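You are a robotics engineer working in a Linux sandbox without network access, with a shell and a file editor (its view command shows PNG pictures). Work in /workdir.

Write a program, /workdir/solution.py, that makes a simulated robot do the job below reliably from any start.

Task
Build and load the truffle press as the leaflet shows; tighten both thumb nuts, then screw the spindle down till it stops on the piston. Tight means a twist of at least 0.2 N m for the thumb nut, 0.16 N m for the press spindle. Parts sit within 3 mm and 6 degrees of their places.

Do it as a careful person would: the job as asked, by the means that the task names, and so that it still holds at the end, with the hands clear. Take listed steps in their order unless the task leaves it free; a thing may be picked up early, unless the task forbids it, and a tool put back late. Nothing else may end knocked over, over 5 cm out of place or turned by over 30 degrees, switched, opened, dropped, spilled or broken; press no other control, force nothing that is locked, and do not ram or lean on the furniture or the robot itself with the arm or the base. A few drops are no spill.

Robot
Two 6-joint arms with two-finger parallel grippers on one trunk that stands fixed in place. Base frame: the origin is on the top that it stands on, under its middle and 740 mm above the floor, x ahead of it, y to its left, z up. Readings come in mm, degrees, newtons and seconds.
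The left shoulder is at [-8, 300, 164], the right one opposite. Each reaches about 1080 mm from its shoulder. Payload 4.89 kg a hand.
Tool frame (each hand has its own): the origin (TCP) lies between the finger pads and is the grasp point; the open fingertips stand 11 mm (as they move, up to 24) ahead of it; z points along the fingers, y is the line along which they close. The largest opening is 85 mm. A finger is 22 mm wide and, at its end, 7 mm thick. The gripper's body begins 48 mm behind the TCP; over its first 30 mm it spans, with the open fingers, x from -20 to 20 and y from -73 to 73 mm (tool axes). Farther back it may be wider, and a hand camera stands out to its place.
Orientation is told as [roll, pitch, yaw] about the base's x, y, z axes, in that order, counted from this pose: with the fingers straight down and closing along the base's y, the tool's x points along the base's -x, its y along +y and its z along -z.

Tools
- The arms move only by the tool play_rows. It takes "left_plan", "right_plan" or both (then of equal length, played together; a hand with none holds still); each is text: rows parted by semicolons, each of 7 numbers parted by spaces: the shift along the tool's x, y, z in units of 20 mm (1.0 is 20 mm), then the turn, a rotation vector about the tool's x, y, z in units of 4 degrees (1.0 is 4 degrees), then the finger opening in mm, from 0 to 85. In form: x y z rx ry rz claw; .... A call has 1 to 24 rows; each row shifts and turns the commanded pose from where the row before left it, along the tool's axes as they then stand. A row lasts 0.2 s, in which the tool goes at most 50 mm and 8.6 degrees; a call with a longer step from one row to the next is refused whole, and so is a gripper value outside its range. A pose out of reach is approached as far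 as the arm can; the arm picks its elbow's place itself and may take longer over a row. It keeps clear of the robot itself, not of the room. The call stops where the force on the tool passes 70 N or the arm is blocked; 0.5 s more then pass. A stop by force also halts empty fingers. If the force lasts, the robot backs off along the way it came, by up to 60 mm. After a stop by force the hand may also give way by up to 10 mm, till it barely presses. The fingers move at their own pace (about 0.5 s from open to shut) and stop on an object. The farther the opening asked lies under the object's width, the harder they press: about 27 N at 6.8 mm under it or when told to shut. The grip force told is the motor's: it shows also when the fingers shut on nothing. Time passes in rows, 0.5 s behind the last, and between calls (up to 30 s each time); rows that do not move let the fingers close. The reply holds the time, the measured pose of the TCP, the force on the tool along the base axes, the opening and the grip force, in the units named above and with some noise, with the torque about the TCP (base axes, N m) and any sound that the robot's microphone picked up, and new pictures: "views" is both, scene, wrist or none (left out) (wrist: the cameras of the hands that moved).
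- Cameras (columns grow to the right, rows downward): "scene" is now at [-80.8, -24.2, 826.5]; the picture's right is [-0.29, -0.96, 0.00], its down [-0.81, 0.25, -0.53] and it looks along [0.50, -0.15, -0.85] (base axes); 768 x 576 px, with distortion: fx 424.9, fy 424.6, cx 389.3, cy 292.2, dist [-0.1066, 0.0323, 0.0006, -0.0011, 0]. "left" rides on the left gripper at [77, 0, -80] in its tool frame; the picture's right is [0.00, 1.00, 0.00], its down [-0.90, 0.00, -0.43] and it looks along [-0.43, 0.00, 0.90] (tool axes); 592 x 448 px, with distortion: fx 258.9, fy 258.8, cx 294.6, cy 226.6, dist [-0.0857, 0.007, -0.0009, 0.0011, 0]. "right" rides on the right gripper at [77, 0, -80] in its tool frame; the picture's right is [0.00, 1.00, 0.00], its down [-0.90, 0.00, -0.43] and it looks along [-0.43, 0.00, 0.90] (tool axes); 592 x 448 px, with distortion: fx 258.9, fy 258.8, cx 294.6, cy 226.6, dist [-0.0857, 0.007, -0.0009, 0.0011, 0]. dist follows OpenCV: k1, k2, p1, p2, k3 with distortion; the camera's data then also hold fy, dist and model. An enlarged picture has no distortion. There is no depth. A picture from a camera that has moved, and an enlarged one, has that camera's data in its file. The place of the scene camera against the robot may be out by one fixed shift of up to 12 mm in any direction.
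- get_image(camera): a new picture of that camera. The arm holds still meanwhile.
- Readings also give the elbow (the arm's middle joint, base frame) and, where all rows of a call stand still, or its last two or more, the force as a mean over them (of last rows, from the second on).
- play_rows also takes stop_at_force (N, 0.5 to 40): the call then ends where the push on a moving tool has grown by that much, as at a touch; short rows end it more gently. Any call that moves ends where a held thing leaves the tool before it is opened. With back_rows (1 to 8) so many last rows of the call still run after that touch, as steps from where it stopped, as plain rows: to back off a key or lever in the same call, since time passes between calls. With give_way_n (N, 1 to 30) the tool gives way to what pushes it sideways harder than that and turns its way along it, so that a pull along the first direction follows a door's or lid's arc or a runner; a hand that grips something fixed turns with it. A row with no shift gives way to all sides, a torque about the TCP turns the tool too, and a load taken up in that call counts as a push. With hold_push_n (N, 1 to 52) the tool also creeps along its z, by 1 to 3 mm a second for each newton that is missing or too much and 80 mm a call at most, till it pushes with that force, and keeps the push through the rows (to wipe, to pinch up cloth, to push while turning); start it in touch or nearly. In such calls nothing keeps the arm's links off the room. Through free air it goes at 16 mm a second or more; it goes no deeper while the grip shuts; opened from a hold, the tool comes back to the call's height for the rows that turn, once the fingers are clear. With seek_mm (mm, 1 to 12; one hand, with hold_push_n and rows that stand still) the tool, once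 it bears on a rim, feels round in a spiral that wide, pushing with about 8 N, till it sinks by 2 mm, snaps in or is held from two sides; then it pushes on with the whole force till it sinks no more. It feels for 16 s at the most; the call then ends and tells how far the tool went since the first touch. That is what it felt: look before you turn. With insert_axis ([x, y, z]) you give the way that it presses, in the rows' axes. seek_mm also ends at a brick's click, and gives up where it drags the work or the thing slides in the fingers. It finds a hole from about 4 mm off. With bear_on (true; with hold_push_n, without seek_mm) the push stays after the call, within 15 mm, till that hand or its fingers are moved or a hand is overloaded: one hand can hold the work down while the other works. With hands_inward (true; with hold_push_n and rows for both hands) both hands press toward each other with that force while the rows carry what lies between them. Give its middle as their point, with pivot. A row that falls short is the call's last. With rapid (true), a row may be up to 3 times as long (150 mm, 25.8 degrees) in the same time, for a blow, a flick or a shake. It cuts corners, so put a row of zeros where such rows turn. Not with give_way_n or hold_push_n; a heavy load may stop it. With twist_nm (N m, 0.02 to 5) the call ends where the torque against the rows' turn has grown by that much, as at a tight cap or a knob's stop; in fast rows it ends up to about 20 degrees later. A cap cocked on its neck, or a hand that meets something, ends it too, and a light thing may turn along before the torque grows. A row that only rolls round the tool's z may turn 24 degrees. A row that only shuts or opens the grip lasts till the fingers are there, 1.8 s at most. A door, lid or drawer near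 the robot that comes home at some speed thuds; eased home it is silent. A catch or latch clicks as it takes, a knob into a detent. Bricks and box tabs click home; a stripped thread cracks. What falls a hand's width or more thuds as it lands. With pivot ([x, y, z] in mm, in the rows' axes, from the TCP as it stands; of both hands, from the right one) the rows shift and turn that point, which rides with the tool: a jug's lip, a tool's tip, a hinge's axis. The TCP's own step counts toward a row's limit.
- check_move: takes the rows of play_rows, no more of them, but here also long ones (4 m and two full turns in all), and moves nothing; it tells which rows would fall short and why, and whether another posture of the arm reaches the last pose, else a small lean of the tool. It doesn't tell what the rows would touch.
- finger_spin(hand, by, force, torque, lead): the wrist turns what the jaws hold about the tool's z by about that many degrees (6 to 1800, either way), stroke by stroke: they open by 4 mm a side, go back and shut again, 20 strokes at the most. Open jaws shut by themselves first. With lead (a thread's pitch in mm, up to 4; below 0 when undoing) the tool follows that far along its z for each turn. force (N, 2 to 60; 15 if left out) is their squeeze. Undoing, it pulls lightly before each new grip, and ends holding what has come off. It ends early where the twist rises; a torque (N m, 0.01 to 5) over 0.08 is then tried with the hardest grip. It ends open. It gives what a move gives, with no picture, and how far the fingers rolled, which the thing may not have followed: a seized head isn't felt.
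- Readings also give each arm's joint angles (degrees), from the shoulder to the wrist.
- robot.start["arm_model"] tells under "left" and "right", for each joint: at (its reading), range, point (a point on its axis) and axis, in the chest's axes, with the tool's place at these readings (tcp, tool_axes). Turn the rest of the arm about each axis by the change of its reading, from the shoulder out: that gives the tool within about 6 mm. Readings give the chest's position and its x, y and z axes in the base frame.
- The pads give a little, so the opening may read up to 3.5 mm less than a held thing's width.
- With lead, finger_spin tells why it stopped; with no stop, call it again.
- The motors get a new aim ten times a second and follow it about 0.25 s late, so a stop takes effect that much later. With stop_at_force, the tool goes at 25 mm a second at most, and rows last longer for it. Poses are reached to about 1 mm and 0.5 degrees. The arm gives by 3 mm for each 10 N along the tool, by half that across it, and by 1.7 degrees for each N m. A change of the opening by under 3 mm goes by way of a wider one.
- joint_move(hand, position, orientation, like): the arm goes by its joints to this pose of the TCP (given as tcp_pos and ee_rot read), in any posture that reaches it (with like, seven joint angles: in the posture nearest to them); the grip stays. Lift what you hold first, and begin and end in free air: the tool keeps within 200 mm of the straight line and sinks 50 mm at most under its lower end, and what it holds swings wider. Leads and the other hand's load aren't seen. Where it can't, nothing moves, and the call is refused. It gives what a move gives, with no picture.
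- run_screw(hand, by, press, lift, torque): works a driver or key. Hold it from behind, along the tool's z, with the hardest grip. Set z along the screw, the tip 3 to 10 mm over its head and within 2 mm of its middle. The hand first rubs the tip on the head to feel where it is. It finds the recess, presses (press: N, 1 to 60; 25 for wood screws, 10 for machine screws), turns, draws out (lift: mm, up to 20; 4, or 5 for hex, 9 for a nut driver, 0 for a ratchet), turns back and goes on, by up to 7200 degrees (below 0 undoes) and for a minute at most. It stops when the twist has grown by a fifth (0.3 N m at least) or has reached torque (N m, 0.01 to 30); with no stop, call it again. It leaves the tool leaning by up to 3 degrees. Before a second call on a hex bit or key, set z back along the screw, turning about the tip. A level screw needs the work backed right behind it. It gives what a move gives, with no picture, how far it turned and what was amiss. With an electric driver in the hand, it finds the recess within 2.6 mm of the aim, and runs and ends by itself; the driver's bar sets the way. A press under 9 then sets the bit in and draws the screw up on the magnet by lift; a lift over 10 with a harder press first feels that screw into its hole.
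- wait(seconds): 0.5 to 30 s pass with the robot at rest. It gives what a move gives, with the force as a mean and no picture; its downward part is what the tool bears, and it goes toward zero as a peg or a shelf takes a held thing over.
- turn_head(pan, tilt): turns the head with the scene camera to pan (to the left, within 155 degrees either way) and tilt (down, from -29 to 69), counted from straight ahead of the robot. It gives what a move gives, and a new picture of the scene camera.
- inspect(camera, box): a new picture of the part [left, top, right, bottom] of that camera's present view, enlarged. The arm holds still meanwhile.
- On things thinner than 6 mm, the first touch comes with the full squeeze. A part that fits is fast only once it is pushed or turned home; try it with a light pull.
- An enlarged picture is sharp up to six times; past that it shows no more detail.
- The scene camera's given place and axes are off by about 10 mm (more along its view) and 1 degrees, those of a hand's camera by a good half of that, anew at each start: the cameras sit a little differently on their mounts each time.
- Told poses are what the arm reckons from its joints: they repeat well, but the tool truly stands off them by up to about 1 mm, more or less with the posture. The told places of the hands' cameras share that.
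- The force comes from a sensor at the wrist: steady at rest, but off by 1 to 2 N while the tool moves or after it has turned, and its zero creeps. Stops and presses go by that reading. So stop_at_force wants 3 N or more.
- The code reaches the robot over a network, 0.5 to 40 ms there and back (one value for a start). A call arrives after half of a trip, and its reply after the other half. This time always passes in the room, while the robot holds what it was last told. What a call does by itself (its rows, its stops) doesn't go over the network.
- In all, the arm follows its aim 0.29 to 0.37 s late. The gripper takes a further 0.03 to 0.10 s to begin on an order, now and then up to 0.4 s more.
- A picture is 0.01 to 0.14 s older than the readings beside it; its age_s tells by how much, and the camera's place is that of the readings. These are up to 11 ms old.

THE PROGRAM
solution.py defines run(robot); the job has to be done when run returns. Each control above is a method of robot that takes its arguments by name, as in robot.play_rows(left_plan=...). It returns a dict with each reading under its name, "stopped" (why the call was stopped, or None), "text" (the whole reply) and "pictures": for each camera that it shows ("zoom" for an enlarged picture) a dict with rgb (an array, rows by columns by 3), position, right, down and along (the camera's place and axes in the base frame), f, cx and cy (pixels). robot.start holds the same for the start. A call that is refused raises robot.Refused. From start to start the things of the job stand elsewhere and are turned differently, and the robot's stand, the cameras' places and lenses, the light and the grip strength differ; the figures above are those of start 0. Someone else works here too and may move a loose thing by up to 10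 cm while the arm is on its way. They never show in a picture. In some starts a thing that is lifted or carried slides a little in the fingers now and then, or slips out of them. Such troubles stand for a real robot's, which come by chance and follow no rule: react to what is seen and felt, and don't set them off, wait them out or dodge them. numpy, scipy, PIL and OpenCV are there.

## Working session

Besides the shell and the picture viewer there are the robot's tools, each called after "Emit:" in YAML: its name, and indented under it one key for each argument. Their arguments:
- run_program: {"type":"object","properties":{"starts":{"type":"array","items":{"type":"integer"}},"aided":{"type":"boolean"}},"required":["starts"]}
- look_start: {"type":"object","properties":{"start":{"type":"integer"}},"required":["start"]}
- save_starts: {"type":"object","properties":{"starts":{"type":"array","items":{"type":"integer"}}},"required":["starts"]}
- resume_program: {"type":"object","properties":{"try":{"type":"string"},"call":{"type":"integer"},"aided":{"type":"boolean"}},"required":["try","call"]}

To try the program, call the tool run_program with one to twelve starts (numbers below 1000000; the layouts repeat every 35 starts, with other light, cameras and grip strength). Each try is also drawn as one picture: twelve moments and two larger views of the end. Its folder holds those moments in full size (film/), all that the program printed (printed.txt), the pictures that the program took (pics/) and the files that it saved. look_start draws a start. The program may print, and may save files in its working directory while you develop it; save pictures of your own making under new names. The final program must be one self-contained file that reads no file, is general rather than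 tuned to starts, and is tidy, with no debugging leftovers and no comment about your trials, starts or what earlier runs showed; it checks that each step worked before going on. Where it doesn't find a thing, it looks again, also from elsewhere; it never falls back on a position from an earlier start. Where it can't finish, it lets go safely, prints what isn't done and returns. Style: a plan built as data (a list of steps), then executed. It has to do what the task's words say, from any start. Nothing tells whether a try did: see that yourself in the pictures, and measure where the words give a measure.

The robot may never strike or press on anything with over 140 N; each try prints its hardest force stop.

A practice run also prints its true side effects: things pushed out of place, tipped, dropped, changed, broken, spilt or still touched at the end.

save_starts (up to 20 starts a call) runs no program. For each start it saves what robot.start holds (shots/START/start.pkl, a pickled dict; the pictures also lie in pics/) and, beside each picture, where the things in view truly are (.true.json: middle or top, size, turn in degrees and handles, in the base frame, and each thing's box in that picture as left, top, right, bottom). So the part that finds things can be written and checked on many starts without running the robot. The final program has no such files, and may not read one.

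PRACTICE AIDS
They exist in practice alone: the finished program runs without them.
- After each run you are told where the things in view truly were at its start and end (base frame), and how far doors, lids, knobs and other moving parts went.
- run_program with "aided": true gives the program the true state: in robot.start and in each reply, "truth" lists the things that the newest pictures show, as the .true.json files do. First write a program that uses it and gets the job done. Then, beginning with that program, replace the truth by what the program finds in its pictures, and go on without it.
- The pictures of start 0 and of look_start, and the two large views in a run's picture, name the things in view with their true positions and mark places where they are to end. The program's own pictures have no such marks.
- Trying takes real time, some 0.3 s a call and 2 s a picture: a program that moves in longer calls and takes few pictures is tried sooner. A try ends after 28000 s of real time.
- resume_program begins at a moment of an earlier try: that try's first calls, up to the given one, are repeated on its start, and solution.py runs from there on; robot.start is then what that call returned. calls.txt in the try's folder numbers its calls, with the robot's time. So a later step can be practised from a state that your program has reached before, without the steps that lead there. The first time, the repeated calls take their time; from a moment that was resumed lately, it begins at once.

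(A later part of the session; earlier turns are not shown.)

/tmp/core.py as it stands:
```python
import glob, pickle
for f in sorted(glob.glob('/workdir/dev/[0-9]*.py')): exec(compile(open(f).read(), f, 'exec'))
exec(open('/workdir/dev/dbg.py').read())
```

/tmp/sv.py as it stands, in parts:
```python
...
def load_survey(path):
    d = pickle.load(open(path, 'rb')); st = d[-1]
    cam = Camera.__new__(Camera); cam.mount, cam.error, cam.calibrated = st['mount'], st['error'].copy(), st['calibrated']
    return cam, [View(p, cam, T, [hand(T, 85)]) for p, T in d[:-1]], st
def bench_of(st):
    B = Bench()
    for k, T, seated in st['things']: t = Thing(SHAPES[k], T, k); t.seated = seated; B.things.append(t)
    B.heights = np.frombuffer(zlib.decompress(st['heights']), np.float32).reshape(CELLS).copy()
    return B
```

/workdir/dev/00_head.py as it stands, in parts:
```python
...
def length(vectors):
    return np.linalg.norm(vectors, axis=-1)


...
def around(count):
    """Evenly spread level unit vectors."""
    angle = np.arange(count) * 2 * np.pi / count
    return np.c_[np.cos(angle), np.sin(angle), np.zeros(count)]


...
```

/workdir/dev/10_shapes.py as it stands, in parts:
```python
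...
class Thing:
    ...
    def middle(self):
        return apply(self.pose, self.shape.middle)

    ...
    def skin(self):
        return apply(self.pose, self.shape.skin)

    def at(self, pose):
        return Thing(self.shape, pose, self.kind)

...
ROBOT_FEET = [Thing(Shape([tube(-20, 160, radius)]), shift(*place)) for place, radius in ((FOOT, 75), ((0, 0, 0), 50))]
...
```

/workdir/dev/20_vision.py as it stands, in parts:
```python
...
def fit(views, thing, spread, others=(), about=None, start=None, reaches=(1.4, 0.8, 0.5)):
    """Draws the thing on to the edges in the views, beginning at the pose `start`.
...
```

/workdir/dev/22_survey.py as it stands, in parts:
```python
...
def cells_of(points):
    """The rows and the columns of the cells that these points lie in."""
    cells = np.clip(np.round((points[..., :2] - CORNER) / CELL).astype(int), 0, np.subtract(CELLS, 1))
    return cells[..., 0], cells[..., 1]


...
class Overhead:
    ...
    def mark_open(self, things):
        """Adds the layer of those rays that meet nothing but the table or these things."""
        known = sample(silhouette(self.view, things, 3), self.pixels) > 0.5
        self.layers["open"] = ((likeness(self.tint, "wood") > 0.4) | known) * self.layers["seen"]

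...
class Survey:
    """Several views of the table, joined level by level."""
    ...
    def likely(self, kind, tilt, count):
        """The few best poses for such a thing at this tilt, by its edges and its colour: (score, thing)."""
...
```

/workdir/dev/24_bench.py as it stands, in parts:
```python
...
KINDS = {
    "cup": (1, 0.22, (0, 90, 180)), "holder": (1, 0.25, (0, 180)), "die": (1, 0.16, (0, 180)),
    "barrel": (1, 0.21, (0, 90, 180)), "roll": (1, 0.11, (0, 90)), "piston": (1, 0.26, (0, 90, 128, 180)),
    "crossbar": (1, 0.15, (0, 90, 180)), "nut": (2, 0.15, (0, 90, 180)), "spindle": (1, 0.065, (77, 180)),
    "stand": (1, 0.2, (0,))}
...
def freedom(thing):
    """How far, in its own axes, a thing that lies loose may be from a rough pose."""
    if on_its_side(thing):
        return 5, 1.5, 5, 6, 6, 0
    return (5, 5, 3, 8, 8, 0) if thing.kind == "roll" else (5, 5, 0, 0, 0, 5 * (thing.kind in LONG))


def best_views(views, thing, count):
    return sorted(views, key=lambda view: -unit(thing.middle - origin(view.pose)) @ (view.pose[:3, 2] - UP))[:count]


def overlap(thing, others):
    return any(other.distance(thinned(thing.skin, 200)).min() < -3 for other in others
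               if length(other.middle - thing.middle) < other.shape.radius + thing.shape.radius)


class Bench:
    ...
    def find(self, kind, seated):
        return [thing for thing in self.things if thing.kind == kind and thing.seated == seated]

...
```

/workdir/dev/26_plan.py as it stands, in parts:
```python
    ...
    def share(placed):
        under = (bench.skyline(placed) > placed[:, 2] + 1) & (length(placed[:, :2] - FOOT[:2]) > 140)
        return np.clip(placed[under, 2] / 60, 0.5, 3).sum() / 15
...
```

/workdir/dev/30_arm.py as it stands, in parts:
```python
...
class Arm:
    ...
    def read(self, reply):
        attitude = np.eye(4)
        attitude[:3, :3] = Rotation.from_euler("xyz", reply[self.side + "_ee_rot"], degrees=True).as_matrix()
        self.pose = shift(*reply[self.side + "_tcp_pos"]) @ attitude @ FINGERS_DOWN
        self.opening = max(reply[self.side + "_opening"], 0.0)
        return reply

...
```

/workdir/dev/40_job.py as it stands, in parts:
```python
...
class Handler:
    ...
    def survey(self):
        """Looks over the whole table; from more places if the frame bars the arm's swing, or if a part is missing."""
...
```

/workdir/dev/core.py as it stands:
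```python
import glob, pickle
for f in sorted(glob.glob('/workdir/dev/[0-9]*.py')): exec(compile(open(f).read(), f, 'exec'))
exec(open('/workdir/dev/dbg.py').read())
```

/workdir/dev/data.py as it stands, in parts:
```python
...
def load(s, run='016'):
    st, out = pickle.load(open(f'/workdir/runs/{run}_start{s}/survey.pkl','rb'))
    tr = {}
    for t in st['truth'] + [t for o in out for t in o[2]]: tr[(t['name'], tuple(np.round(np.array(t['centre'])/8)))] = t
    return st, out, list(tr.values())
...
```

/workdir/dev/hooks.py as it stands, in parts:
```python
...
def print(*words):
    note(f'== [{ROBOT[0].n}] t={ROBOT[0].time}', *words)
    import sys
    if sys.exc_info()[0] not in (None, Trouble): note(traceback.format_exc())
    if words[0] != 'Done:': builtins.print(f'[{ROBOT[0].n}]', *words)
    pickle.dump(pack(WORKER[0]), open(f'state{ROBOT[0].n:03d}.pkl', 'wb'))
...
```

```bash
cd /workdir/dev; cat hooks.py; cat /tmp/sv.py; cat /tmp/t77.py; cat /tmp/t56.py; cat /tmp/t73.py; cat l.sh; cat /tmp/show.py
```

```text
# ---- development hooks: log every call and every fit, save the state after each step
ROBOT = [None]
def truth_of(thing):
    T = [t for t in ROBOT[0].truth if t['name'] == TRUE[thing.kind]]
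    if not T: return ''
    t = min(T, key=lambda t: length(thing.middle - t['centre']))
    return f"err {thing.middle - t['centre']} true tilt {t['tilt']} yaw {t['yaw']}"
def keep_view(v):
    return dict(png=cv2.imencode('.png', v.rgb)[1], pic={'f': v.focal[0], 'fy': v.focal[1], 'cx': v.centre[0], 'cy': v.centre[1], 'dist': v.distortion}, tool=v.in_the_way[0].pose, opening=WORKER[0].arm.opening,
                mount=v.camera.mount, error=v.camera.error.copy())
_locate = locate
def locate(view, thing, leeway, others=(), about=None):
    f = _locate(view, thing, leeway, others, about); t = thing.at(f.pose); inhand = about is WORKER[0].arm.pose
    note(f"   FIT[{ROBOT[0].n}] {thing.kind}{' inhand' if inhand else ''} s{f.support:.2f} d{difference(thing.pose, f.pose) if not inhand else difference(about, f.pose @ inverse(thing.pose) @ about)} at {six(f.pose)}", truth_of(t))
    draw(view, [t], f'v{ROBOT[0].n:03d}_{thing.kind}.jpg')
    with open('fits.pkl', 'ab') as out:
        pickle.dump(dict(n=ROBOT[0].n, view=keep_view(view), kind=thing.kind, pose=thing.pose, leeway=leeway, others=[(o.kind, o.pose) for o in others], about=about, inhand=inhand, found=f.pose, support=f.support,
                         truth=[q for q in ROBOT[0].truth if q['name'] == TRUE[thing.kind]]), out)
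    return f
_take_in = Bench.take_in
def take_in(self, views, *a):
    t0 = time.process_time()
    pickle.dump([({'rgb': v.rgb, 'f': v.focal[0], 'fy': v.focal[1], 'cx': v.centre[0], 'cy': v.centre[1], 'dist': v.distortion}, v.in_the_way[0].pose) for v in views] + [pack(WORKER[0])], open(f'survey{ROBOT[0].n:03d}.pkl', 'wb'))
    _take_in(self, views, *a)
    note(f'   SURVEY[{ROBOT[0].n}] {len(views)} views {time.process_time() - t0:.0f}s cam', views[0].camera.error, '; '.join(f"{t.kind} {np.round(t.middle).astype(int)}" + (f' t{lean(t.pose):.0f}' if lean(t.pose) > 2 else '') for t in self.things if not t.seated or t.kind == 'frame'))
Bench.take_in = take_in
def pack(w):
    return dict(things=[(t.kind, t.pose, t.seated) for t in w.bench.things], heights=zlib.compress(w.bench.heights.tobytes()), error=w.arm.camera.error, mount=w.arm.camera.mount,
                calibrated=w.arm.camera.calibrated, aim=w.arm.aim, claw=w.arm.claw, n=ROBOT[0].n)
def unpack(w, st):
    w.bench.things = []
    for k, T, seated in st['things']: t = Thing(SHAPES[k], T, k); t.seated = seated; w.bench.things.append(t)
    w.bench.heights = np.frombuffer(zlib.decompress(st['heights']), np.float32).reshape(CELLS).copy()
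    w.arm.camera.error, w.arm.camera.calibrated, w.arm.aim, w.arm.claw = st['error'], st['calibrated'], st['aim'], st['claw']
WORKER = [None]
_init = Builder.__init__
def init(self, robot):
    _init(self, robot); WORKER[0] = self
Builder.__init__ = init
import builtins
def print(*words):
    note(f'== [{ROBOT[0].n}] t={ROBOT[0].time}', *words)
    import sys
    if sys.exc_info()[0] not in (None, Trouble): note(traceback.format_exc())
    if words[0] != 'Done:': builtins.print(f'[{ROBOT[0].n}]', *words)
    pickle.dump(pack(WORKER[0]), open(f'state{ROBOT[0].n:03d}.pkl', 'wb'))
_run = run
def run(robot):
    ROBOT[0] = robot = Logged(robot)
    try: (work if 'work' in globals() else _run)(robot)
    except Exception:
        note(traceback.format_exc()); builtins.print(traceback.format_exc()[-150:])
    builtins.print('cpu %.0f' % time.process_time(), 'steps', sum('Done:' in l for l in LOG))
def go_on(w, first):
    for name, action, *details in PLAN[first:]:
        w.attempt(action, details); print('Done:', name)
    w.stand_clear()
def tr(*kinds):
    for t in ROBOT[0].truth:
        if t['name'] in [TRUE[k] for k in kinds]: note('   TRUTH', t['name'], t['centre'], t['yaw'], t['tilt'])
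def resumed(robot):
    st = pickle.loads(base64.b64decode(STATE))
    robot.start = {**robot.start, 'pictures': robot.get_image(camera='right')['pictures']}; robot.n = st['n'] + 1
    w = Builder(robot); unpack(w, st)
    return w
exec(open('/tmp/core.py').read())
cv2.setNumThreads(1)
def load_survey(path):
    d = pickle.load(open(path, 'rb')); st = d[-1]
    cam = Camera.__new__(Camera); cam.mount, cam.error, cam.calibrated = st['mount'], st['error'].copy(), st['calibrated']
    return cam, [View(p, cam, T, [hand(T, 85)]) for p, T in d[:-1]], st
def bench_of(st):
    B = Bench()
    for k, T, seated in st['things']: t = Thing(SHAPES[k], T, k); t.seated = seated; B.things.append(t)
    B.heights = np.frombuffer(zlib.decompress(st['heights']), np.float32).reshape(CELLS).copy()
    return B
exec(open('/tmp/sv.py').read())
import sys
cam, views, st = load_survey(sys.argv[1]); B = bench_of(st); B.things = B.press
S = Survey(views); kind = sys.argv[2]
for tilt in map(int, sys.argv[3].split(',')):
    for score, th in S.likely(kind, tilt, 6):
        f = fit(best_views(views, th, 4), th, freedom(th), B.press, th.pose @ th.shape.belly, reaches=(3, 1.6, 1))
        print(tilt, np.round(th.middle), f'{score:.2f} x {f.support:.2f} = {score*f.support:.3f}', overlap(th, B.things+ROBOT_FEET))
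if len(sys.argv)>4:
    p = np.array([float(x) for x in sys.argv[4].split(',')]); ims=[]
    for v in views:
        u = v.project(p)
        if v.inside(u): ims.append(cv2.resize(cv2.getRectSubPix(v.rgb,(60,60),tuple(map(float,u))),(300,300),interpolation=cv2.INTER_CUBIC))
    ims += [ims[0]*0]*(-len(ims)%4); cv2.imwrite('/tmp/a.png', np.vstack([np.hstack(ims[i:i+4]) for i in range(0,len(ims),4)])[...,::-1])
exec(open('/tmp/sv.py').read())
import sys
st = pickle.load(open(sys.argv[1], 'rb')); B = bench_of(st)
im = np.dstack([np.uint8(255 - np.clip(B.heights * 1.6, 0, 200))] * 3)
k = 2; im = cv2.resize(im, None, fx=k, fy=k, interpolation=cv2.INTER_NEAREST)
def px(p): return np.int32((np.atleast_2d(p)[:, :2] - CORNER)[:, ::-1] / CELL * k)
for t in B.things + ROBOT_FEET:
    for piece in t.shape.pieces: cv2.polylines(im, [cv2.convexHull(px(apply(t.pose, piece)))], True, (0, 0, 200), 1)
for r in (200, 285): cv2.circle(im, tuple(px(FOOT)[0].tolist()), int(r / CELL * k), (200, 0, 0), 1)
im = np.ascontiguousarray(im[::-1, ::-1])
for t in B.things:
    u = px(t.middle)[0]; cv2.putText(im, f'{t.kind} {t.middle[0]:.0f},{t.middle[1]:.0f}', (im.shape[1] - u[0] - 40, im.shape[0] - u[1]), 0, 0.45, (0, 120, 0), 1)
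cv2.imwrite('/tmp/a.png', im)
# compare best grasp costs old/new on the first state of every layout that was run
import sys, glob, re, pickle
src = sys.argv[1]
for f in sorted(glob.glob(src+'/[0-9]*.py')): exec(compile(open(f).read(), f, 'exec'))
exec(open('/workdir/dev/dbg.py').read())
exec(open('/tmp/sv.py').read().split('\n',1)[1])
done=set()
for d in sorted(glob.glob('/workdir/runs/02[3-9]_*')+glob.glob('/workdir/runs/03*'))[::-1]:
    s = int(d.split('start')[1])
    sts = sorted(glob.glob(d+'/state*.pkl'), key=lambda f:int(re.findall(r'state(\d+)',f)[0]))
    if s in done or len(sts)<3: continue
    done.add(s)
    B = bench_of(pickle.load(open(sts[1],'rb')))
    if not B.find('frame',True): continue
    out=[]; t0=time.process_time()
    for th in B.loose_parts:
        g = grasps(B, th, working_holds(th))
        if g and g[0].cost<12: out.append(f"{th.kind[:3]} {g[0].cost:.0f}")
        else:
            g2 = grasps(B, th, any_holds(th)); out.append(f"{th.kind[:3]} {g[0].cost if g else -1:.0f}/{g2[0].cost if g2 else -1:.0f}({len(g2)})")
    sp = B.find('spindle',False)
    if sp:
        seat=SPINDLE; goals=[(0,B.frame.pose@shift(0,0,173)@turn(z=a)) for a in range(0,360,10)]
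        c = carries(B.without([t for t in B.loose_parts if t is not sp[0]]), sp[0], working_holds(sp[0]), lambda h: goals); out.append(f'spcarry {len(c)}')
    print(s, ' '.join(sorted(out)), f'{time.process_time()-t0:.0f}s', flush=True)
#!/bin/bash
# compact log: dev/l.sh RUN_startS [width]
sed 's/stopped in row/SIR/; s/the commanded pose now lies.*//; s/the twist at the wrist rose to the torque asked for/TORQUE/; s/(right hand)//; s/  */ /g' /workdir/runs/$1/log.txt | cut -c1-${2:-260}
exec(open('/tmp/fl.py').read())
def show(run, n, flip=False, size=500, dots=True, k=-1):
    f = [f for f in load_fits(f'runs/{run}/fits.pkl') if f['n']==n][k]
    v = mkview(f['view']); t = Thing(SHAPES[f['kind']], f['found'], f['kind'])
    others = [Thing(SHAPES[k], T, k) for k, T in f['others'] if k]
    px = v.project(t.skin); lo, hi = px.min(0), px.max(0); c=(lo+hi)/2; h=(hi-lo).max()/2*1.2; k=size/2/h
    M = np.array([[k,0,size/2-c[0]*k],[0,k,size/2-c[1]*k]])
    im = cv2.warpAffine(v.rgb, M, (size,size), flags=cv2.INTER_CUBIC)
    for u in v.project(apply(t.pose, outline(v,t,others)[0])) if dots else ():
        cv2.circle(im, tuple(int(round(x*16)) for x in M@np.r_[u,1]), 20, (255,0,255), -1, cv2.LINE_AA, 4)
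    cv2.putText(im, f"{run} {n} {f['kind']} s{f['support']:.2f} {[q['tilt'] for q in f['truth']]}", (4,14), 0, 0.45, (255,255,0), 1)
    return im
def sheet(ims, cols=3):
    ims = ims + [ims[0]*0]*(-len(ims)%cols)
    cv2.imwrite('/tmp/a.png', np.vstack([np.hstack(ims[i:i+cols]) for i in range(0,len(ims),cols)])[..., ::-1])
```

```bash
cd /workdir; ls runs/034_start50 | grep -v '^v[0-9]' | tr '\n' ' '; echo; grep -n 'SURVEY\|==' runs/034_start50/log.txt | cut -c1-330 | head -40; ls runs | grep 'start15\b'; grep -n 'SURVEY' runs/023_start15/log.txt | cut -c1-400 | head -3
```

```text
calls.txt film film.png fits.pkl log.txt pics printed.txt solution.py state003.pkl state034.pkl state053.pkl state076.pkl state116.pkl state136.pkl state159.pkl state192.pkl state228.pkl state262.pkl state284.pkl state322.pkl state343.pkl state409.pkl state443.pkl state474.pkl state573.pkl state630.pkl state687.pkl state744.pkl state801.pkl survey034.pkl survey377.pkl survey443.pkl survey474.pkl survey505.pkl survey553.pkl survey573.pkl survey606.pkl survey626.pkl survey663.pkl survey683.pkl survey720.pkl survey740.pkl survey777.pkl survey797.pkl 
3:== [3] t=4.2 Done: left hand out of the way
15:   SURVEY[34] 10 views 33s cam [ 0.81 -3.83 -2.84  0.41 -0.67 -0.29] frame [ 368 -342   95]; holder [ 376 -134    9]; stand [ 410 -475   20]; cup [ 215 -199   13]; barrel [ 484 -204   40]; crossbar [ 397 -547    7]; piston [ 116 -205   12]; roll [ 354 -235   29]; nut [ 207 -280    8]; nut [ 185 -443    8]; die [ 171 -376    8
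16:== [34] t=44.4 Done: parts found
17:== [34] t=44.4 Done: frame within reach
34:== [53] t=104.1 Done: catch cup in the ring
55:== [76] t=154.1 Done: die holder over the posts
90:== [116] t=223.1 Done: die in its holder
108:== [136] t=251.9 Done: barrel on the die
128:== [159] t=289.3 Done: paste roll in the barrel
156:== [192] t=339.0 Done: piston on the roll
187:== [228] t=401.1 Done: crossbar on the posts
216:== [262] t=452.8 Done: first thumb nut on its stud
234:== [284] t=634.4 Done: first thumb nut tight
267:== [322] t=702.6 Done: second thumb nut on its stud
286:== [343] t=1065.4 Trouble: the nut does not get tight
300:   SURVEY[377] 10 views 8s cam [ 0.81 -3.83 -2.84  0.41 -0.67 -0.29] frame [ 368 -342   95]; stand [ 410 -475   20]; spindle [ 502 -368   13] t74
324:== [409] t=1350.5 Done: second thumb nut tight
325:== [409] t=1350.5 Trouble: the hand can't get at the spindle
339:   SURVEY[443] 10 views 7s cam [ 0.81 -3.83 -2.84  0.41 -0.67 -0.29] frame [ 370 -342   95]; stand [ 410 -475   20]; spindle [ 319 -747   18] t81
340:== [443] t=1397.6 Trouble: the hand can't get at the spindle
352:   SURVEY[474] 10 views 7s cam [ 0.81 -3.83 -2.84  0.41 -0.67 -0.29] frame [ 370 -342   95]; stand [ 410 -475   20]; spindle [ 502 -367   15] t74
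353:== [474] t=1442.3 Trouble: the hand can't get at the spindle
365:   SURVEY[505] 10 views 8s cam [ 0.81 -3.83 -2.84  0.41 -0.67 -0.29] frame [ 370 -343   95]; stand [ 410 -475   20]; spindle [277  -2  48] t180
392:   SURVEY[553] 10 views 5s cam [ 0.81 -3.83 -2.84  0.41 -0.67 -0.29] frame [ 369 -343   95]; stand [ 410 -475   20]
401:   SURVEY[573] 16 views 8s cam [ 0.81 -3.83 -2.84  0.41 -0.67 -0.29] frame [ 369 -343   95]; stand [ 410 -475   20]
402:== [573] t=1618.2 Trouble: the spindle is not to be seen
415:   SURVEY[606] 10 views 6s cam [ 0.81 -3.83 -2.84  0.41 -0.67 -0.29] frame [ 369 -343   95]; stand [ 410 -475   20]
424:   SURVEY[626] 16 views 9s cam [ 0.81 -3.83 -2.84  0.41 -0.67 -0.29] frame [ 369 -343   95]; stand [ 410 -475   20]
428:== [630] t=1716.9 Trouble: the spindle is not to be seen
441:   SURVEY[663] 10 views 7s cam [ 0.81 -3.83 -2.84  0.41 -0.67 -0.29] frame [ 371 -343   95]; stand [ 410 -475   20]
450:   SURVEY[683] 16 views 9s cam [ 0.81 -3.83 -2.84  0.41 -0.67 -0.29] frame [ 371 -343   95]; stand [ 410 -475   20]
454:== [687] t=1812.6 Trouble: the spindle is not to be seen
467:   SURVEY[720] 10 views 6s cam [ 0.81 -3.83 -2.84  0.41 -0.67 -0.29] frame [ 370 -343   95]; stand [ 410 -475   20]
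476:   SURVEY[740] 16 views 9s cam [ 0.81 -3.83 -2.84  0.41 -0.67 -0.29] frame [ 369 -343   95]; stand [ 410 -475   20]
480:== [744] t=1910.0 Trouble: the spindle is not to be seen
493:   SURVEY[777] 10 views 7s cam [ 0.81 -3.83 -2.84  0.41 -0.67 -0.29] frame [ 369 -343   95]; stand [ 410 -475   20]
502:   SURVEY[797] 16 views 9s cam [ 0.81 -3.83 -2.84  0.41 -0.67 -0.29] frame [ 369 -343   95]; stand [ 410 -475   20]
506:== [801] t=2008.1 Trouble: the spindle is not to be seen
507:== [801] t=2008.1 Giving up, as the spindle is not to be seen. Not done: spindle in the crossbar; spindle down on the piston
016_start15
023_start15
15:   SURVEY[34] 10 views 14s cam [-1.5  -2.02  5.25  0.13 -0.14  0.29] frame [ 368 -342   95]; holder [ 376 -134    9]; stand [ 410 -475   20]; cup [ 215 -199   13]; piston [ 116 -205   12]; barrel [ 484 -204   40]; crossbar [ 397 -547    7]; roll [ 354 -235   29]; nut [ 185 -443    8]; nut [ 207 -280    8]; die [ 171 -376    8]; spindle [ 502 -367   15] t74
293:   SURVEY[348] 10 views 5s cam [-1.5  -2.02  5.25  0.13 -0.14  0.29] frame [ 367 -342   95]; stand [ 410 -474   20]; spindle [ 501 -369   14] t73
309:   SURVEY[383] 10 views 5s cam [-1.5  -2.02  5.25  0.13 -0.14  0.29] frame [ 368 -341   95]; stand [ 410 -475   20]; spindle [ 511 -371   17] t80
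```

```bash
cd /workdir; python3 /tmp/t56.py runs/034_start50/state409.pkl; cp /tmp/a.png /tmp/b.png; ls runs/034_start88 | grep 'pkl' | tr '\n' ' '
```

```text
fits.pkl state003.pkl state034.pkl state069.pkl state092.pkl state103.pkl state157.pkl state168.pkl state209.pkl state264.pkl state274.pkl state330.pkl state370.pkl state392.pkl state402.pkl state456.pkl state484.pkl state499.pkl state538.pkl state597.pkl state661.pkl state724.pkl state787.pkl state850.pkl state913.pkl survey034.pkl survey137.pkl survey201.pkl survey243.pkl survey308.pkl survey436.pkl survey533.pkl survey573.pkl survey592.pkl survey631.pkl survey650.pkl survey695.pkl survey714.pkl survey758.pkl survey777.pkl survey821.pkl survey840.pkl survey884.pkl survey903.pkl 
```

View /tmp/b.png

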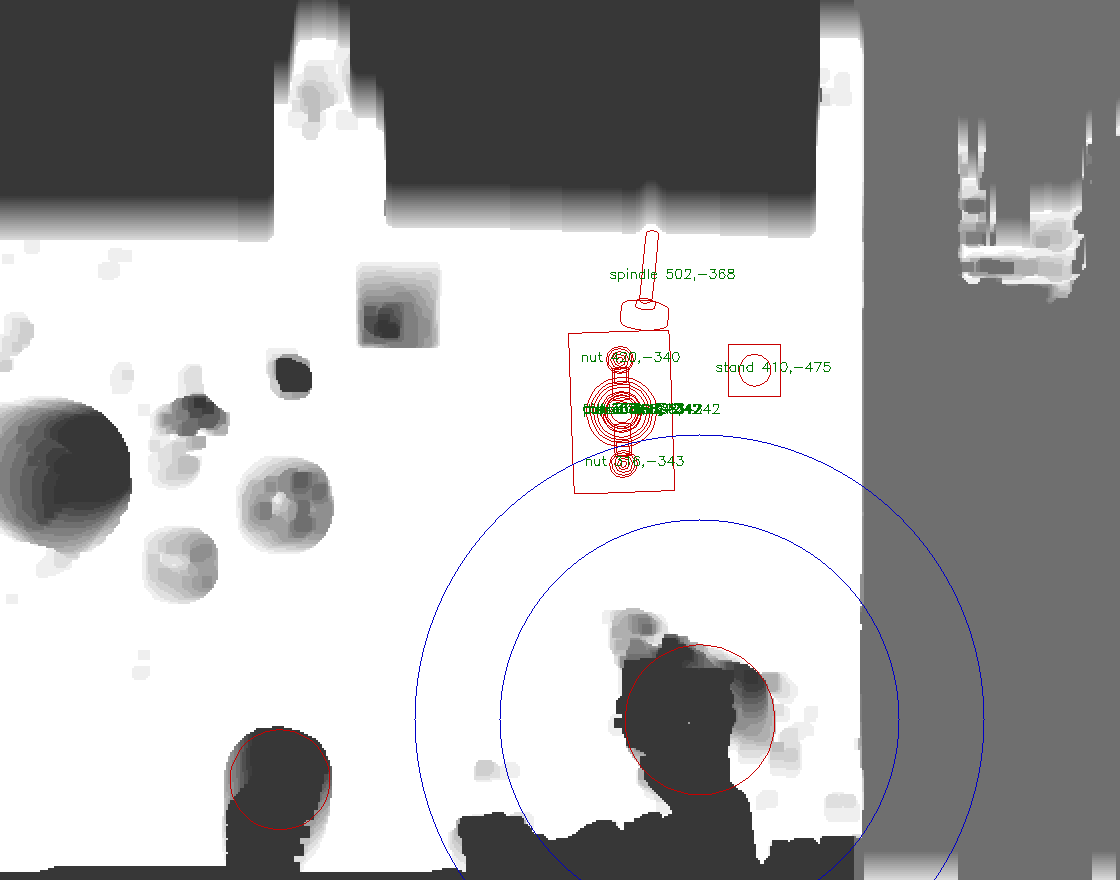

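```bash
cd /workdir; sed -n 286,312p runs/023_start15/log.txt | cut -c1-200 | grep -v get_image | head -12; sed -n 262,293p runs/023_start15/log.txt | cut -c1-220 | grep -v get_image | tail -22;  python3 /tmp/t77.py runs/034_start50/survey377.pkl spindle 77,180 502,-368,15
```

```text
  [331] 978.9 play_r14  [448.2 -333.0 329.8] [-0.1 0.1 157.9] F[-3.9 3.2 -1.8] M[-0.47 -0.52 -0.08] o85.0 g0.0 
  [334] 985.2 play_r24  [285.0 -278.0 330.8] [-0.3 0.0 2.1] F[0.6 0.3 -0.3] M[-0.05 0.11 -0.02] o85.0 g0.0 
  [335] 986.7 play_r3  [285.0 -278.1 330.8] [-0.3 0.0 2.2] F[0.5 0.6 -0.5] M[-0.08 0.09 -0.01] o85.0 g0.0 
  [338] 991.5 play_r17  [276.5 -198.9 330.4] [0.0 0.0 -89.8] F[2.9 -2.9 0.3] M[0.4 0.42 0.04] o85.0 g0.1 
  [341] 995.4 play_r11  [416.8 -18.5 330.4] [-0.3 0.1 -131.1] F[3.9 -2.5 0.4] M[0.34 0.57 0.05] o85.0 g0.0 
  [344] 1000.5 play_r18  [398.1 -60.6 329.7] [-0.2 0.0 -28.9] F[1.1 -0.3 -0.4] M[0.03 0.17 0.02] o85.0 g0.1 
  [347] 1004.5 play_r13  [185.8 -62.5 329.6] [0.1 -0.1 9.8] F[0.1 0.4 -0.5] M[-0.06 0.03 -0.01] o85.0 g0.0 
   SURVEY[348] 10 views 5s cam [-1.5  -2.02  5.25  0.13 -0.14  0.29] frame [ 367 -342   95]; stand [ 410 -474   20]; spindle [ 501 -369   14] t73
  [350] 1015.5 play_r22  [474.1 -366.0 136.6] [-0.5 53.5 -7.3] F[-1.7 0.3 -0.8] M[-0.01 -0.07 0.0] o69.3 g0.1 the right wrist leant on something, up to 59 N | hardest press of base, trunk or arm so fa
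== [350] t=1015.5 Trouble: the right arm was stopped: stopped in row 20 (right hand): the arm was blocked (hand on something outside); the commanded pose is now the measured one
  [351] 1017.8 play_r7  [473.9 -365.9 181.7] [-0.5 53.4 -7.3] F[-1.7 0.2 -1.3] M[0.0 0.0 -0.01] o69.3 g0.1 hardest press of base, trunk or arm so far: 38 N | stops so far: 1
  [353] 1019.9 play_r5  [474.6 -366.3 329.7] [-0.5 53.3 -7.3] F[-1.5 0.5 -1.0] M[-0.03 -0.01 0.04] o69.3 g0.1 hardest press of base, trunk or arm so far: 38 N | stops so far: 1
   FIT[309] nut s0.84 d[ 0.72  1.86  1.8  -0.15  0.26  0.  ] at [ 419.12 -339.13  181.8    -0.15    0.26    1.86] err [0.15 0.89 1.8 ] true tilt 0 yaw 53.0
== [309] t=941.3 Done: second thumb nut tight
  [311] 944.8 play_r1  [418.7 -339.8 269.8] [0.6 0.7 -24.4] F[0.8 -0.7 -0.6] M[0.09 0.1 0.01] o41.3 g0.0 
  [312] 948.5 play_r14  [468.8 -364.1 107.7] [0.5 33.0 -4.5] F[-0.9 0.4 -0.5] M[-0.03 -0.12 0.06] o69.3 g0.0 
   FIT[313] spindle s0.67 d[ 1.86 12.54 -7.72 14.02 -1.5   0.  ] at [ 557.87 -373.6    11.91   87.77    0.02  -96.47] err [ 1.69  0.61 -8.24] true tilt 88 yaw -96.0
  [314] 951.1 play_r3  [476.9 -365.3 71.6] [0.7 21.4 -6.1] F[9.3 -4.1 4.1] M[0.58 1.24 0.05] o69.3 g0.1 
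  [315] 953.2 play_r13 {'stop_at_force': 6} [476.4 -365.8 53.0] [1.6 21.2 -5.4] F[-0.7 0.3 -1.0] M[-0.04 -0.03 0.02] o69.3 g0.2 stopped in row 7 (right hand): TOUCH; the commanded pose now lies on the row's line, as far 
== [315] t=953.2 Trouble: something is in the way of the fingers at the spindle
  [316] 955.5 play_r7  [476.3 -366.0 98.3] [1.5 21.1 -5.5] F[-0.7 0.3 -0.9] M[-0.03 -0.04 -0.01] o69.3 g0.1 
  [318] 958.0 play_r7  [475.2 -365.7 330.5] [1.5 21.0 -5.5] F[-0.7 0.9 -0.8] M[-0.12 -0.04 0.03] o69.3 g0.1 
  [319] 962.3 play_r17  [201.0 -619.9 330.2] [0.0 0.1 -18.0] F[1.0 -0.3 -0.3] M[0.06 0.18 -0.01] o85.0 g0.1 
  [322] 966.1 play_r12  [419.5 -640.3 330.8] [-0.3 -0.1 29.8] F[-0.9 1.0 -0.8] M[-0.17 -0.12 -0.04] o85.0 g0.1 
  [325] 971.2 play_r18  [449.2 -554.2 330.9] [0.0 0.2 127.3] F[-3.3 2.8 -2.0] M[-0.4 -0.46 -0.09] o85.0 g0.2 
  [328] 974.6 play_r10  [290.9 -399.3 330.5] [0.2 -0.1 90.3] F[-2.6 3.0 -2.0] M[-0.41 -0.37 -0.08] o85.0 g0.0 
  [331] 978.9 play_r14  [448.2 -333.0 329.8] [-0.1 0.1 157.9] F[-3.9 3.2 -1.8] M[-0.47 -0.52 -0.08] o85.0 g0.0 
  [334] 985.2 play_r24  [285.0 -278.0 330.8] [-0.3 0.0 2.1] F[0.6 0.3 -0.3] M[-0.05 0.11 -0.02] o85.0 g0.0 
  [335] 986.7 play_r3  [285.0 -278.1 330.8] [-0.3 0.0 2.2] F[0.5 0.6 -0.5] M[-0.08 0.09 -0.01] o85.0 g0.0 
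  [338] 991.5 play_r17  [276.5 -198.9 330.4] [0.0 0.0 -89.8] F[2.9 -2.9 0.3] M[0.4 0.42 0.04] o85.0 g0.1 
  [341] 995.4 play_r11  [416.8 -18.5 330.4] [-0.3 0.1 -131.1] F[3.9 -2.5 0.4] M[0.34 0.57 0.05] o85.0 g0.0 
  [344] 1000.5 play_r18  [398.1 -60.6 329.7] [-0.2 0.0 -28.9] F[1.1 -0.3 -0.4] M[0.03 0.17 0.02] o85.0 g0.1 
  [347] 1004.5 play_r13  [185.8 -62.5 329.6] [0.1 -0.1 9.8] F[0.1 0.4 -0.5] M[-0.06 0.03 -0.01] o85.0 g0.0 
   SURVEY[348] 10 views 5s cam [-1.5  -2.02  5.25  0.13 -0.14  0.29] frame [ 367 -342   95]; stand [ 410 -474   20]; spindle [ 501 -369   14] t73
77 [ 502. -370.   17.] 0.26 x 0.29 = 0.076 False
77 [ 318. -748.   17.] 0.25 x 0.25 = 0.063 False
77 [  16. -358.   17.] 0.24 x 0.18 = 0.042 True
77 [ 320. -702.   17.] 0.22 x 0.25 = 0.056 False
77 [ 116. -378.   17.] 0.21 x 0.17 = 0.036 True
77 [ 440. -774.   17.] 0.21 x 0.25 = 0.053 False
180 [278.   0.  48.] 0.21 x 0.27 = 0.059 False
180 [ 468. -364.   48.] 0.21 x 0.28 = 0.057 True
180 [214. 106.  48.] 0.19 x 0.29 = 0.056 False
180 [630.  84.  48.] 0.19 x 0.25 = 0.046 False
180 [602.  56.  48.] 0.18 x 0.29 = 0.054 False
180 [ -34. -454.   48.] 0.18 x 0.13 = 0.024 False
```

View /workdir/runs/034_start50/film.png

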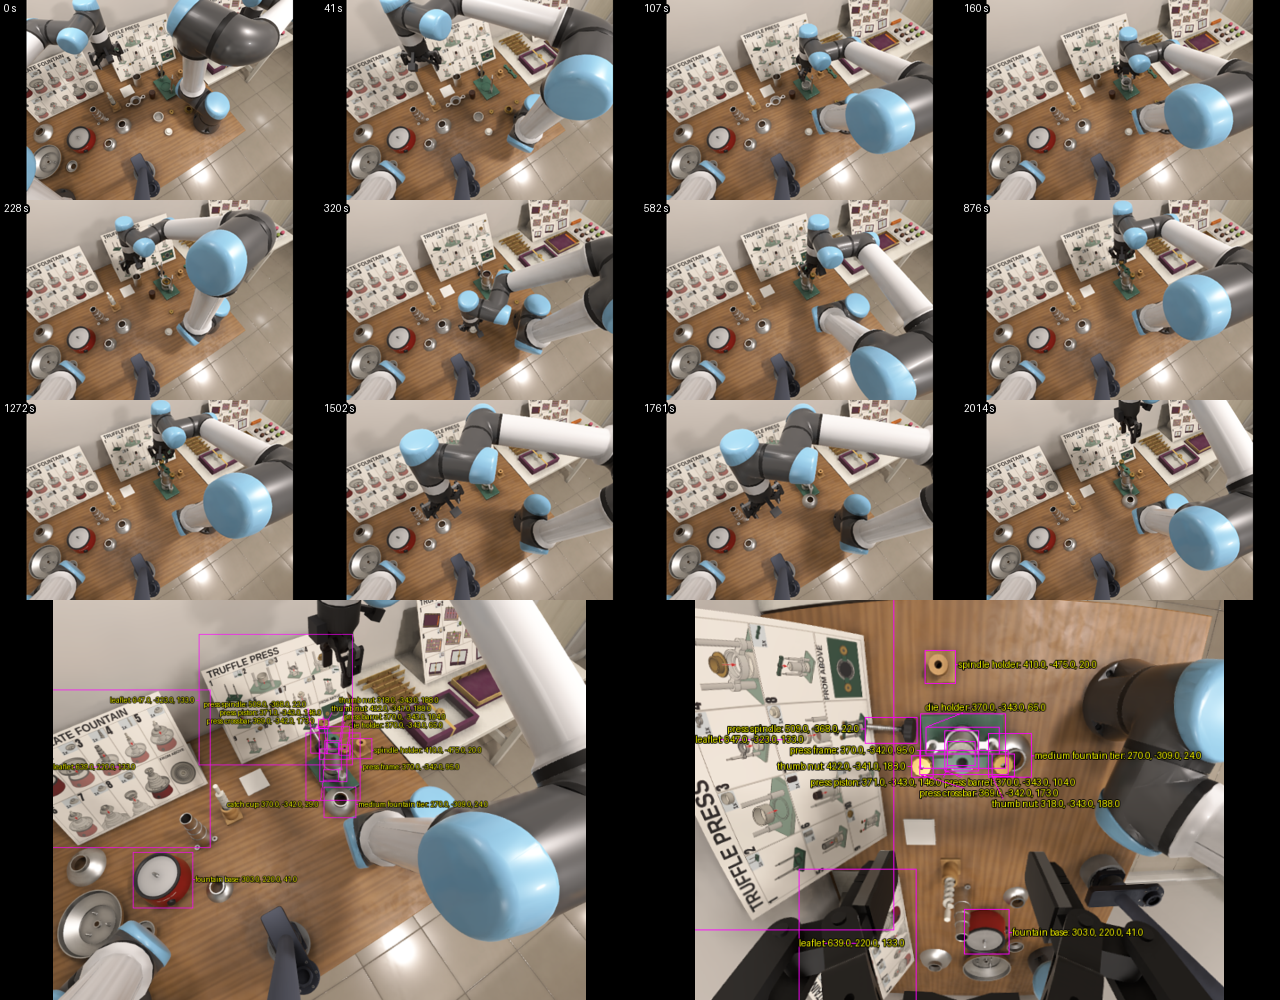

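```bash
cd /workdir; cat > /tmp/t80.py <<'E'
exec(open('/tmp/sv.py').read())
import sys, glob, re
part = int(sys.argv[1]); done=set(); jobs=[]
for d in sorted(glob.glob('/workdir/runs/02[3-9]_*')+glob.glob('/workdir/runs/03*'))[::-1]:
    s = int(d.split('start')[1])
    sv = sorted(glob.glob(d+'/survey*.pkl'), key=lambda f:int(re.findall(r'survey(\d+)',f)[0]))
    if s in done or not sv: continue
    n = int(re.findall(r'survey(\d+)',sv[0])[0])
    if n > 70 or not glob.glob(d+f'/state{n:03d}.pkl'): continue
    done.add(s); jobs.append((s, sv[0], d+f'/state{n:03d}.pkl'))
out=[]
for s, sv, stf in jobs[part::2]:
    cam, views, _ = load_survey(sv); st = pickle.load(open(stf,'rb')); cam.error = st['error']
    T = bench_of(st); B = bench_of(st); B.things = B.press
    S = Survey(views)
    for o in S.overheads: o.mark_open(B.things)
    openness = S.share('open', 0)[0].copy()
    for kind,(cnt,least,tilts) in KINDS.items():
        for tilt in tilts:
            for score, th in S.likely(kind, tilt, 5):
                if score < least*0.8 or overlap(th, B.things+ROBOT_FEET): continue
                f = fit(best_views(views, th, 4), th, freedom(th), B.press, th.pose @ th.shape.belly, reaches=(3, 1.6, 1))
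                t = th.at(f.pose)
                true = any(length(t.middle-q.middle)<20 for q in T.find(kind, False))
                onother = overlap(t, T.things) and not true
                r = length(t.skin[:, :2]-t.middle[:2]).max()
                sur = [float(openness[cells_of(t.middle + (r+m)*around(24))].mean()) for m in (4, 8, 14)]
                out.append((s, kind, tilt, true, onother, score, f.support, *sur, *t.middle[:2]))
    print(s, flush=True)
    pickle.dump(out, open(f'/tmp/t80_{part}.pkl','wb'))
E
(timeout 560 python3 /tmp/t80.py 0 > /tmp/o0 2>&1 & timeout 560 python3 /tmp/t80.py 1 > /tmp/o1 2>&1; wait); tr '\n' ' ' < /tmp/o0; echo; tr '\n' ' ' < /tmp/o1
```

```text
89 74 48 54 39 4 18 0 16 11 8 5 43 3 15 
88 50 36 53 38 19 13 17 14 1 6 12 9 2 10 
```

```bash
cd /workdir; cat > /tmp/t81.py <<'E'
import pickle, numpy as np
R = pickle.load(open('/tmp/t80_0.pkl','rb'))+pickle.load(open('/tmp/t80_1.pkl','rb'))
keys = []
for r in R:
    if (r[1],r[2]) not in keys: keys.append((r[1],r[2]))
for k in sorted(keys):
    T = [r for r in R if (r[1],r[2])==k and r[3]]; P = [r for r in R if (r[1],r[2])==k and not r[3] and not r[4]]
    best={}
    for r in T:
        key=(r[0], round(r[10]/40) if k[0]=='nut' else 0, round(r[11]/40) if k[0]=='nut' else 0)
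        if key not in best or r[5]*r[6]>best[key][5]*best[key][6]: best[key]=r
    T=list(best.values())
    m=lambda rs:[r[5]*r[6] for r in rs]
    q=lambda v:' '.join(f'{x:.2f}' for x in np.percentile(v,[0,10,50,100])) if len(v) else '-'
    s=f'{k[0]:8} {k[1]:3} true n{len(T):2} merit {q(m(T))} sur8 {q([r[8] for r in T])} | '
    P=sorted(P,key=lambda r:-r[5]*r[6])
    s+='ph '+' '.join(f'{r[5]*r[6]:.2f}/{r[8]:.2f}' for r in P[:3])
    P=[r for r in P if r[8]>0.3]
    s+=' | open ph '+' '.join(f'{r[5]*r[6]:.2f}/{r[8]:.2f}@{r[10]:.0f},{r[11]:.0f}' for r in P[:2])
    print(s)
E
python3 /tmp/t81.py
```

```text
barrel     0 true n30 merit 0.25 0.26 0.37 0.50 sur8 0.54 0.59 0.69 0.81 | ph 0.18/0.19 0.17/0.17 0.17/0.12 | open ph 0.17/0.36@490,233 0.16/0.37@489,229
barrel    90 true n 0 merit - sur8 - | ph 0.23/0.21 0.20/0.36 0.17/0.53 | open ph 0.20/0.36@600,100 0.17/0.53@591,98
barrel   180 true n30 merit 0.22 0.23 0.31 0.38 sur8 0.54 0.59 0.70 0.80 | ph 0.19/0.14 0.18/0.12 0.17/0.16 | open ph 0.14/0.33@490,235 0.13/0.33@491,230
crossbar   0 true n30 merit 0.28 0.32 0.34 0.38 sur8 0.50 0.51 0.74 0.87 | ph  | open ph 
crossbar  90 true n23 merit 0.08 0.08 0.09 0.11 sur8 0.50 0.55 0.75 0.86 | ph 0.12/0.42 0.11/0.31 0.11/0.36 | open ph 0.12/0.42@608,-380 0.11/0.31@614,-394
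crossbar 180 true n30 merit 0.26 0.29 0.31 0.34 sur8 0.50 0.51 0.74 0.87 | ph  | open ph 
cup        0 true n30 merit 0.24 0.31 0.42 0.57 sur8 0.45 0.49 0.53 0.61 | ph 0.25/0.42 0.24/0.38 0.24/0.42 | open ph 0.25/0.42@395,-17 0.24/0.38@264,-100
cup       90 true n 0 merit - sur8 - | ph 0.18/0.25 0.17/0.27 0.16/0.31 | open ph 0.16/0.31@605,141 0.11/0.34@592,222
cup      180 true n30 merit 0.25 0.25 0.29 0.36 sur8 0.45 0.49 0.52 0.61 | ph 0.34/0.45 0.31/0.43 0.30/0.45 | open ph 0.34/0.45@249,155 0.31/0.43@248,157
die        0 true n30 merit 0.22 0.26 0.34 0.45 sur8 0.54 0.60 0.80 0.89 | ph 0.08/0.10 0.08/0.04 0.08/0.09 | open ph 0.07/0.80@396,-434 0.07/0.62@547,-598
die      180 true n30 merit 0.08 0.10 0.13 0.22 sur8 0.55 0.60 0.79 0.88 | ph 0.09/0.12 0.09/0.14 0.09/0.15 | open ph 0.07/0.66@451,31 0.07/0.67@401,-20
holder     0 true n30 merit 0.30 0.36 0.50 0.59 sur8 0.61 0.65 0.80 0.87 | ph 0.13/0.79 0.12/0.55 0.11/0.78 | open ph 0.13/0.79@336,-622 0.12/0.55@497,62
holder   180 true n30 merit 0.23 0.26 0.33 0.38 sur8 0.61 0.65 0.80 0.88 | ph 0.13/0.58 0.12/0.78 0.12/0.78 | open ph 0.13/0.58@496,60 0.12/0.78@414,-280
nut        0 true n60 merit 0.19 0.25 0.29 0.39 sur8 0.31 0.63 0.72 0.86 | ph 0.16/0.01 0.16/0.02 0.16/0.00 | open ph 0.07/0.51@440,30 0.06/0.57@440,30
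nut       90 true n19 merit 0.10 0.11 0.12 0.16 sur8 0.57 0.65 0.71 0.87 | ph 0.29/0.12 0.27/0.14 0.26/0.13 | open ph 0.20/0.60@225,-25 0.17/0.57@241,-72
nut      180 true n60 merit 0.12 0.17 0.20 0.23 sur8 0.29 0.63 0.72 0.86 | ph 0.10/0.13 0.10/0.14 0.09/0.12 | open ph 0.05/0.49@439,32 0.05/0.56@441,31
piston     0 true n30 merit 0.36 0.41 0.52 0.59 sur8 0.56 0.59 0.68 0.74 | ph 0.21/0.34 0.19/0.32 0.16/0.17 | open ph 0.21/0.34@343,-618 0.19/0.32@342,-618
piston    90 true n 1 merit 0.11 0.11 0.11 0.11 sur8 0.74 0.74 0.74 0.74 | ph 0.23/0.39 0.23/0.44 0.22/0.38 | open ph 0.23/0.39@607,73 0.23/0.44@618,-56
piston   128 true n26 merit 0.12 0.14 0.17 0.25 sur8 0.62 0.65 0.75 0.84 | ph 0.19/0.45 0.19/0.43 0.19/0.41 | open ph 0.19/0.45@591,-393 0.19/0.43@311,-332
piston   180 true n30 merit 0.14 0.15 0.26 0.31 sur8 0.53 0.57 0.67 0.73 | ph 0.18/0.35 0.18/0.34 0.18/0.35 | open ph 0.18/0.35@311,-336 0.18/0.34@343,-619
roll       0 true n30 merit 0.19 0.24 0.32 0.37 sur8 0.10 0.25 0.57 0.72 | ph 0.10/0.00 0.09/0.06 0.08/0.05 | open ph 0.07/0.44@258,134 0.07/0.41@415,-66
roll      90 true n30 merit 0.03 0.03 0.06 0.10 sur8 0.34 0.41 0.66 0.78 | ph 0.09/0.31 0.09/0.35 0.09/0.28 | open ph 0.09/0.31@270,41 0.09/0.35@320,38
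spindle   77 true n30 merit 0.08 0.14 0.18 0.23 sur8 0.52 0.60 0.71 0.83 | ph 0.10/0.00 0.08/0.00 0.08/0.00 | open ph 0.06/0.30@384,172 0.06/0.36@382,170
spindle  180 true n 0 merit - sur8 - | ph 0.11/0.41 0.10/0.43 0.10/0.35 | open ph 0.11/0.41@234,-201 0.10/0.43@160,-227
stand      0 true n30 merit 0.28 0.42 0.48 0.61 sur8 0.64 0.69 0.83 0.88 | ph 0.11/0.51 0.11/0.59 0.10/0.61 | open ph 0.11/0.51@532,212 0.11/0.59@537,215
```

```bash
cd /workdir; cat > /tmp/t82.py <<'E'
import pickle, numpy as np
R = pickle.load(open('/tmp/t80_0.pkl','rb'))+pickle.load(open('/tmp/t80_1.pkl','rb'))
for r in R:
    if r[3] and r[2]==0 and r[8]<0.4: print(r[0], r[1], np.round(r[5:],2))
for r in R:
    if r[1]=='spindle' and r[2]==77 and r[3] and r[5]*r[6]<0.15 and r[5]*r[6]>0.07: print(r[0], r[1], np.round(r[5:],2))
E
python3 /tmp/t82.py; ls runs/*/survey034.pkl | tail -30 | tr '\n' ' '
```

```text
48 roll [ 5.8000e-01  5.5000e-01  2.7000e-01  3.3000e-01  4.3000e-01  5.0555e+02
 -9.3030e+01]
48 nut [ 2.9000e-01  6.5000e-01  2.0000e-01  3.1000e-01  4.1000e-01  1.5194e+02
 -3.6761e+02]
11 roll [ 5.7000e-01  5.7000e-01  2.5000e-01  2.9000e-01  3.7000e-01  5.2237e+02
 -2.8250e+01]
8 roll [ 4.9000e-01  6.7000e-01  3.7000e-01  4.0000e-01  4.5000e-01  5.1952e+02
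 -1.0290e+01]
43 roll [ 4.9000e-01  6.5000e-01  3.8000e-01  4.0000e-01  4.3000e-01  5.1974e+02
 -1.0780e+01]
13 roll [ 5.7000e-01  5.5000e-01  2.6000e-01  3.5000e-01  4.1000e-01  5.0591e+02
 -9.3700e+01]
17 roll [ 5.3000e-01  4.5000e-01  2.3000e-01  2.6000e-01  3.5000e-01  3.8129e+02
 -1.0312e+02]
14 roll [ 5.7000e-01  5.2000e-01  2.9000e-01  3.4000e-01  4.1000e-01  5.5017e+02
 -1.2486e+02]
12 roll [ 5.0000e-01  6.6000e-01  1.9000e-01  2.3000e-01  3.3000e-01  5.5067e+02
 -3.2515e+02]
9 roll [ 5.9000e-01  4.8000e-01  1.0000e-02  1.0000e-01  1.8000e-01  4.7677e+02
 -7.0670e+01]
2 roll [ 5.0000e-01  4.6000e-01  3.5000e-01  3.9000e-01  4.4000e-01  5.5412e+02
 -2.7090e+01]
2 roll [ 1.5000e-01  2.2000e-01  3.1000e-01  3.1000e-01  3.3000e-01  5.3795e+02
 -2.9830e+01]
10 roll [ 4.8000e-01  4.4000e-01  1.2000e-01  1.4000e-01  3.2000e-01  5.2812e+02
 -2.9191e+02]
15 spindle [ 2.8000e-01  2.9000e-01  7.1000e-01  6.9000e-01  6.7000e-01  5.0140e+02
 -3.7162e+02]
50 spindle [ 2.8000e-01  3.5000e-01  7.0000e-01  7.1000e-01  6.8000e-01  5.0171e+02
 -3.6665e+02]
17 spindle [ 3.4000e-01  4.2000e-01  7.3000e-01  7.3000e-01  7.4000e-01  5.1526e+02
 -3.9642e+02]
14 spindle [ 3.1000e-01  4.6000e-01  8.2000e-01  8.3000e-01  8.0000e-01  2.2309e+02
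 -3.9611e+02]
runs/025_start7/survey034.pkl runs/026_start11/survey034.pkl runs/026_start12/survey034.pkl runs/026_start13/survey034.pkl runs/026_start5/survey034.pkl runs/026_start6/survey034.pkl runs/026_start8/survey034.pkl runs/030_start11/survey034.pkl runs/030_start14/survey034.pkl runs/030_start16/survey034.pkl runs/030_start17/survey034.pkl runs/031_start0/survey034.pkl runs/031_start18/survey034.pkl runs/031_start19/survey034.pkl runs/031_start4/survey034.pkl runs/032_start0/survey034.pkl runs/032_start18/survey034.pkl runs/032_start19/survey034.pkl runs/032_start4/survey034.pkl runs/033_start38/survey034.pkl runs/033_start39/survey034.pkl runs/033_start42/survey034.pkl runs/033_start47/survey034.pkl runs/033_start53/survey034.pkl runs/033_start54/survey034.pkl runs/034_start48/survey034.pkl runs/034_start50/survey034.pkl runs/034_start74/survey034.pkl runs/034_start88/survey034.pkl runs/034_start89/survey034.pkl 
```

```bash
cd /workdir; dev/l.sh 034_start50 250 | sed -n '217,234p;268,286p;305,324p' | grep -v 'FIT\|get_image\|inspect' | grep 'spin\|twist\|==' | cut -c1-250
```

```text
 [276] 619.4 play_r24 {'twist_nm': 0.3} [314.2 -343.8 205.1] [0.5 0.1 -40.2] F[-0.4 0.2 0.3] M[0.02 -0.08 -0.05] o27.2 g21.2 SIR 4 : the torque grew by the amount asked; the commanded pose is now the measured one
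== [284] t=634.4 Done: first thumb nut tight
 [336] 875.8 play_r24 {'twist_nm': 0.3} [419.1 -339.8 207.6] [1.2 -0.2 -30.4] F[-0.4 -0.5 0.9] M[0.13 -0.08 0.13] o28.2 g21.7 
 [340] 980.4 play_r24 {'twist_nm': 0.3} [419.9 -340.3 207.3] [0.1 0.0 -67.1] F[1.1 -1.3 0.2] M[0.1 0.17 0.24] o27.5 g21.6 
== [343] t=1065.4 Trouble: the nut does not get tight
 [401] 1336.4 play_r24 {'twist_nm': 0.3} [421.2 -341.4 208.5] [-0.6 -0.6 19.2] F[0.8 0.5 0.3] M[-0.23 0.14 0.07] o27.2 g21.8 SIR 5 : the torque grew by the amount asked; the commanded pose is now the measured one
== [409] t=1350.5 Done: second thumb nut tight
```

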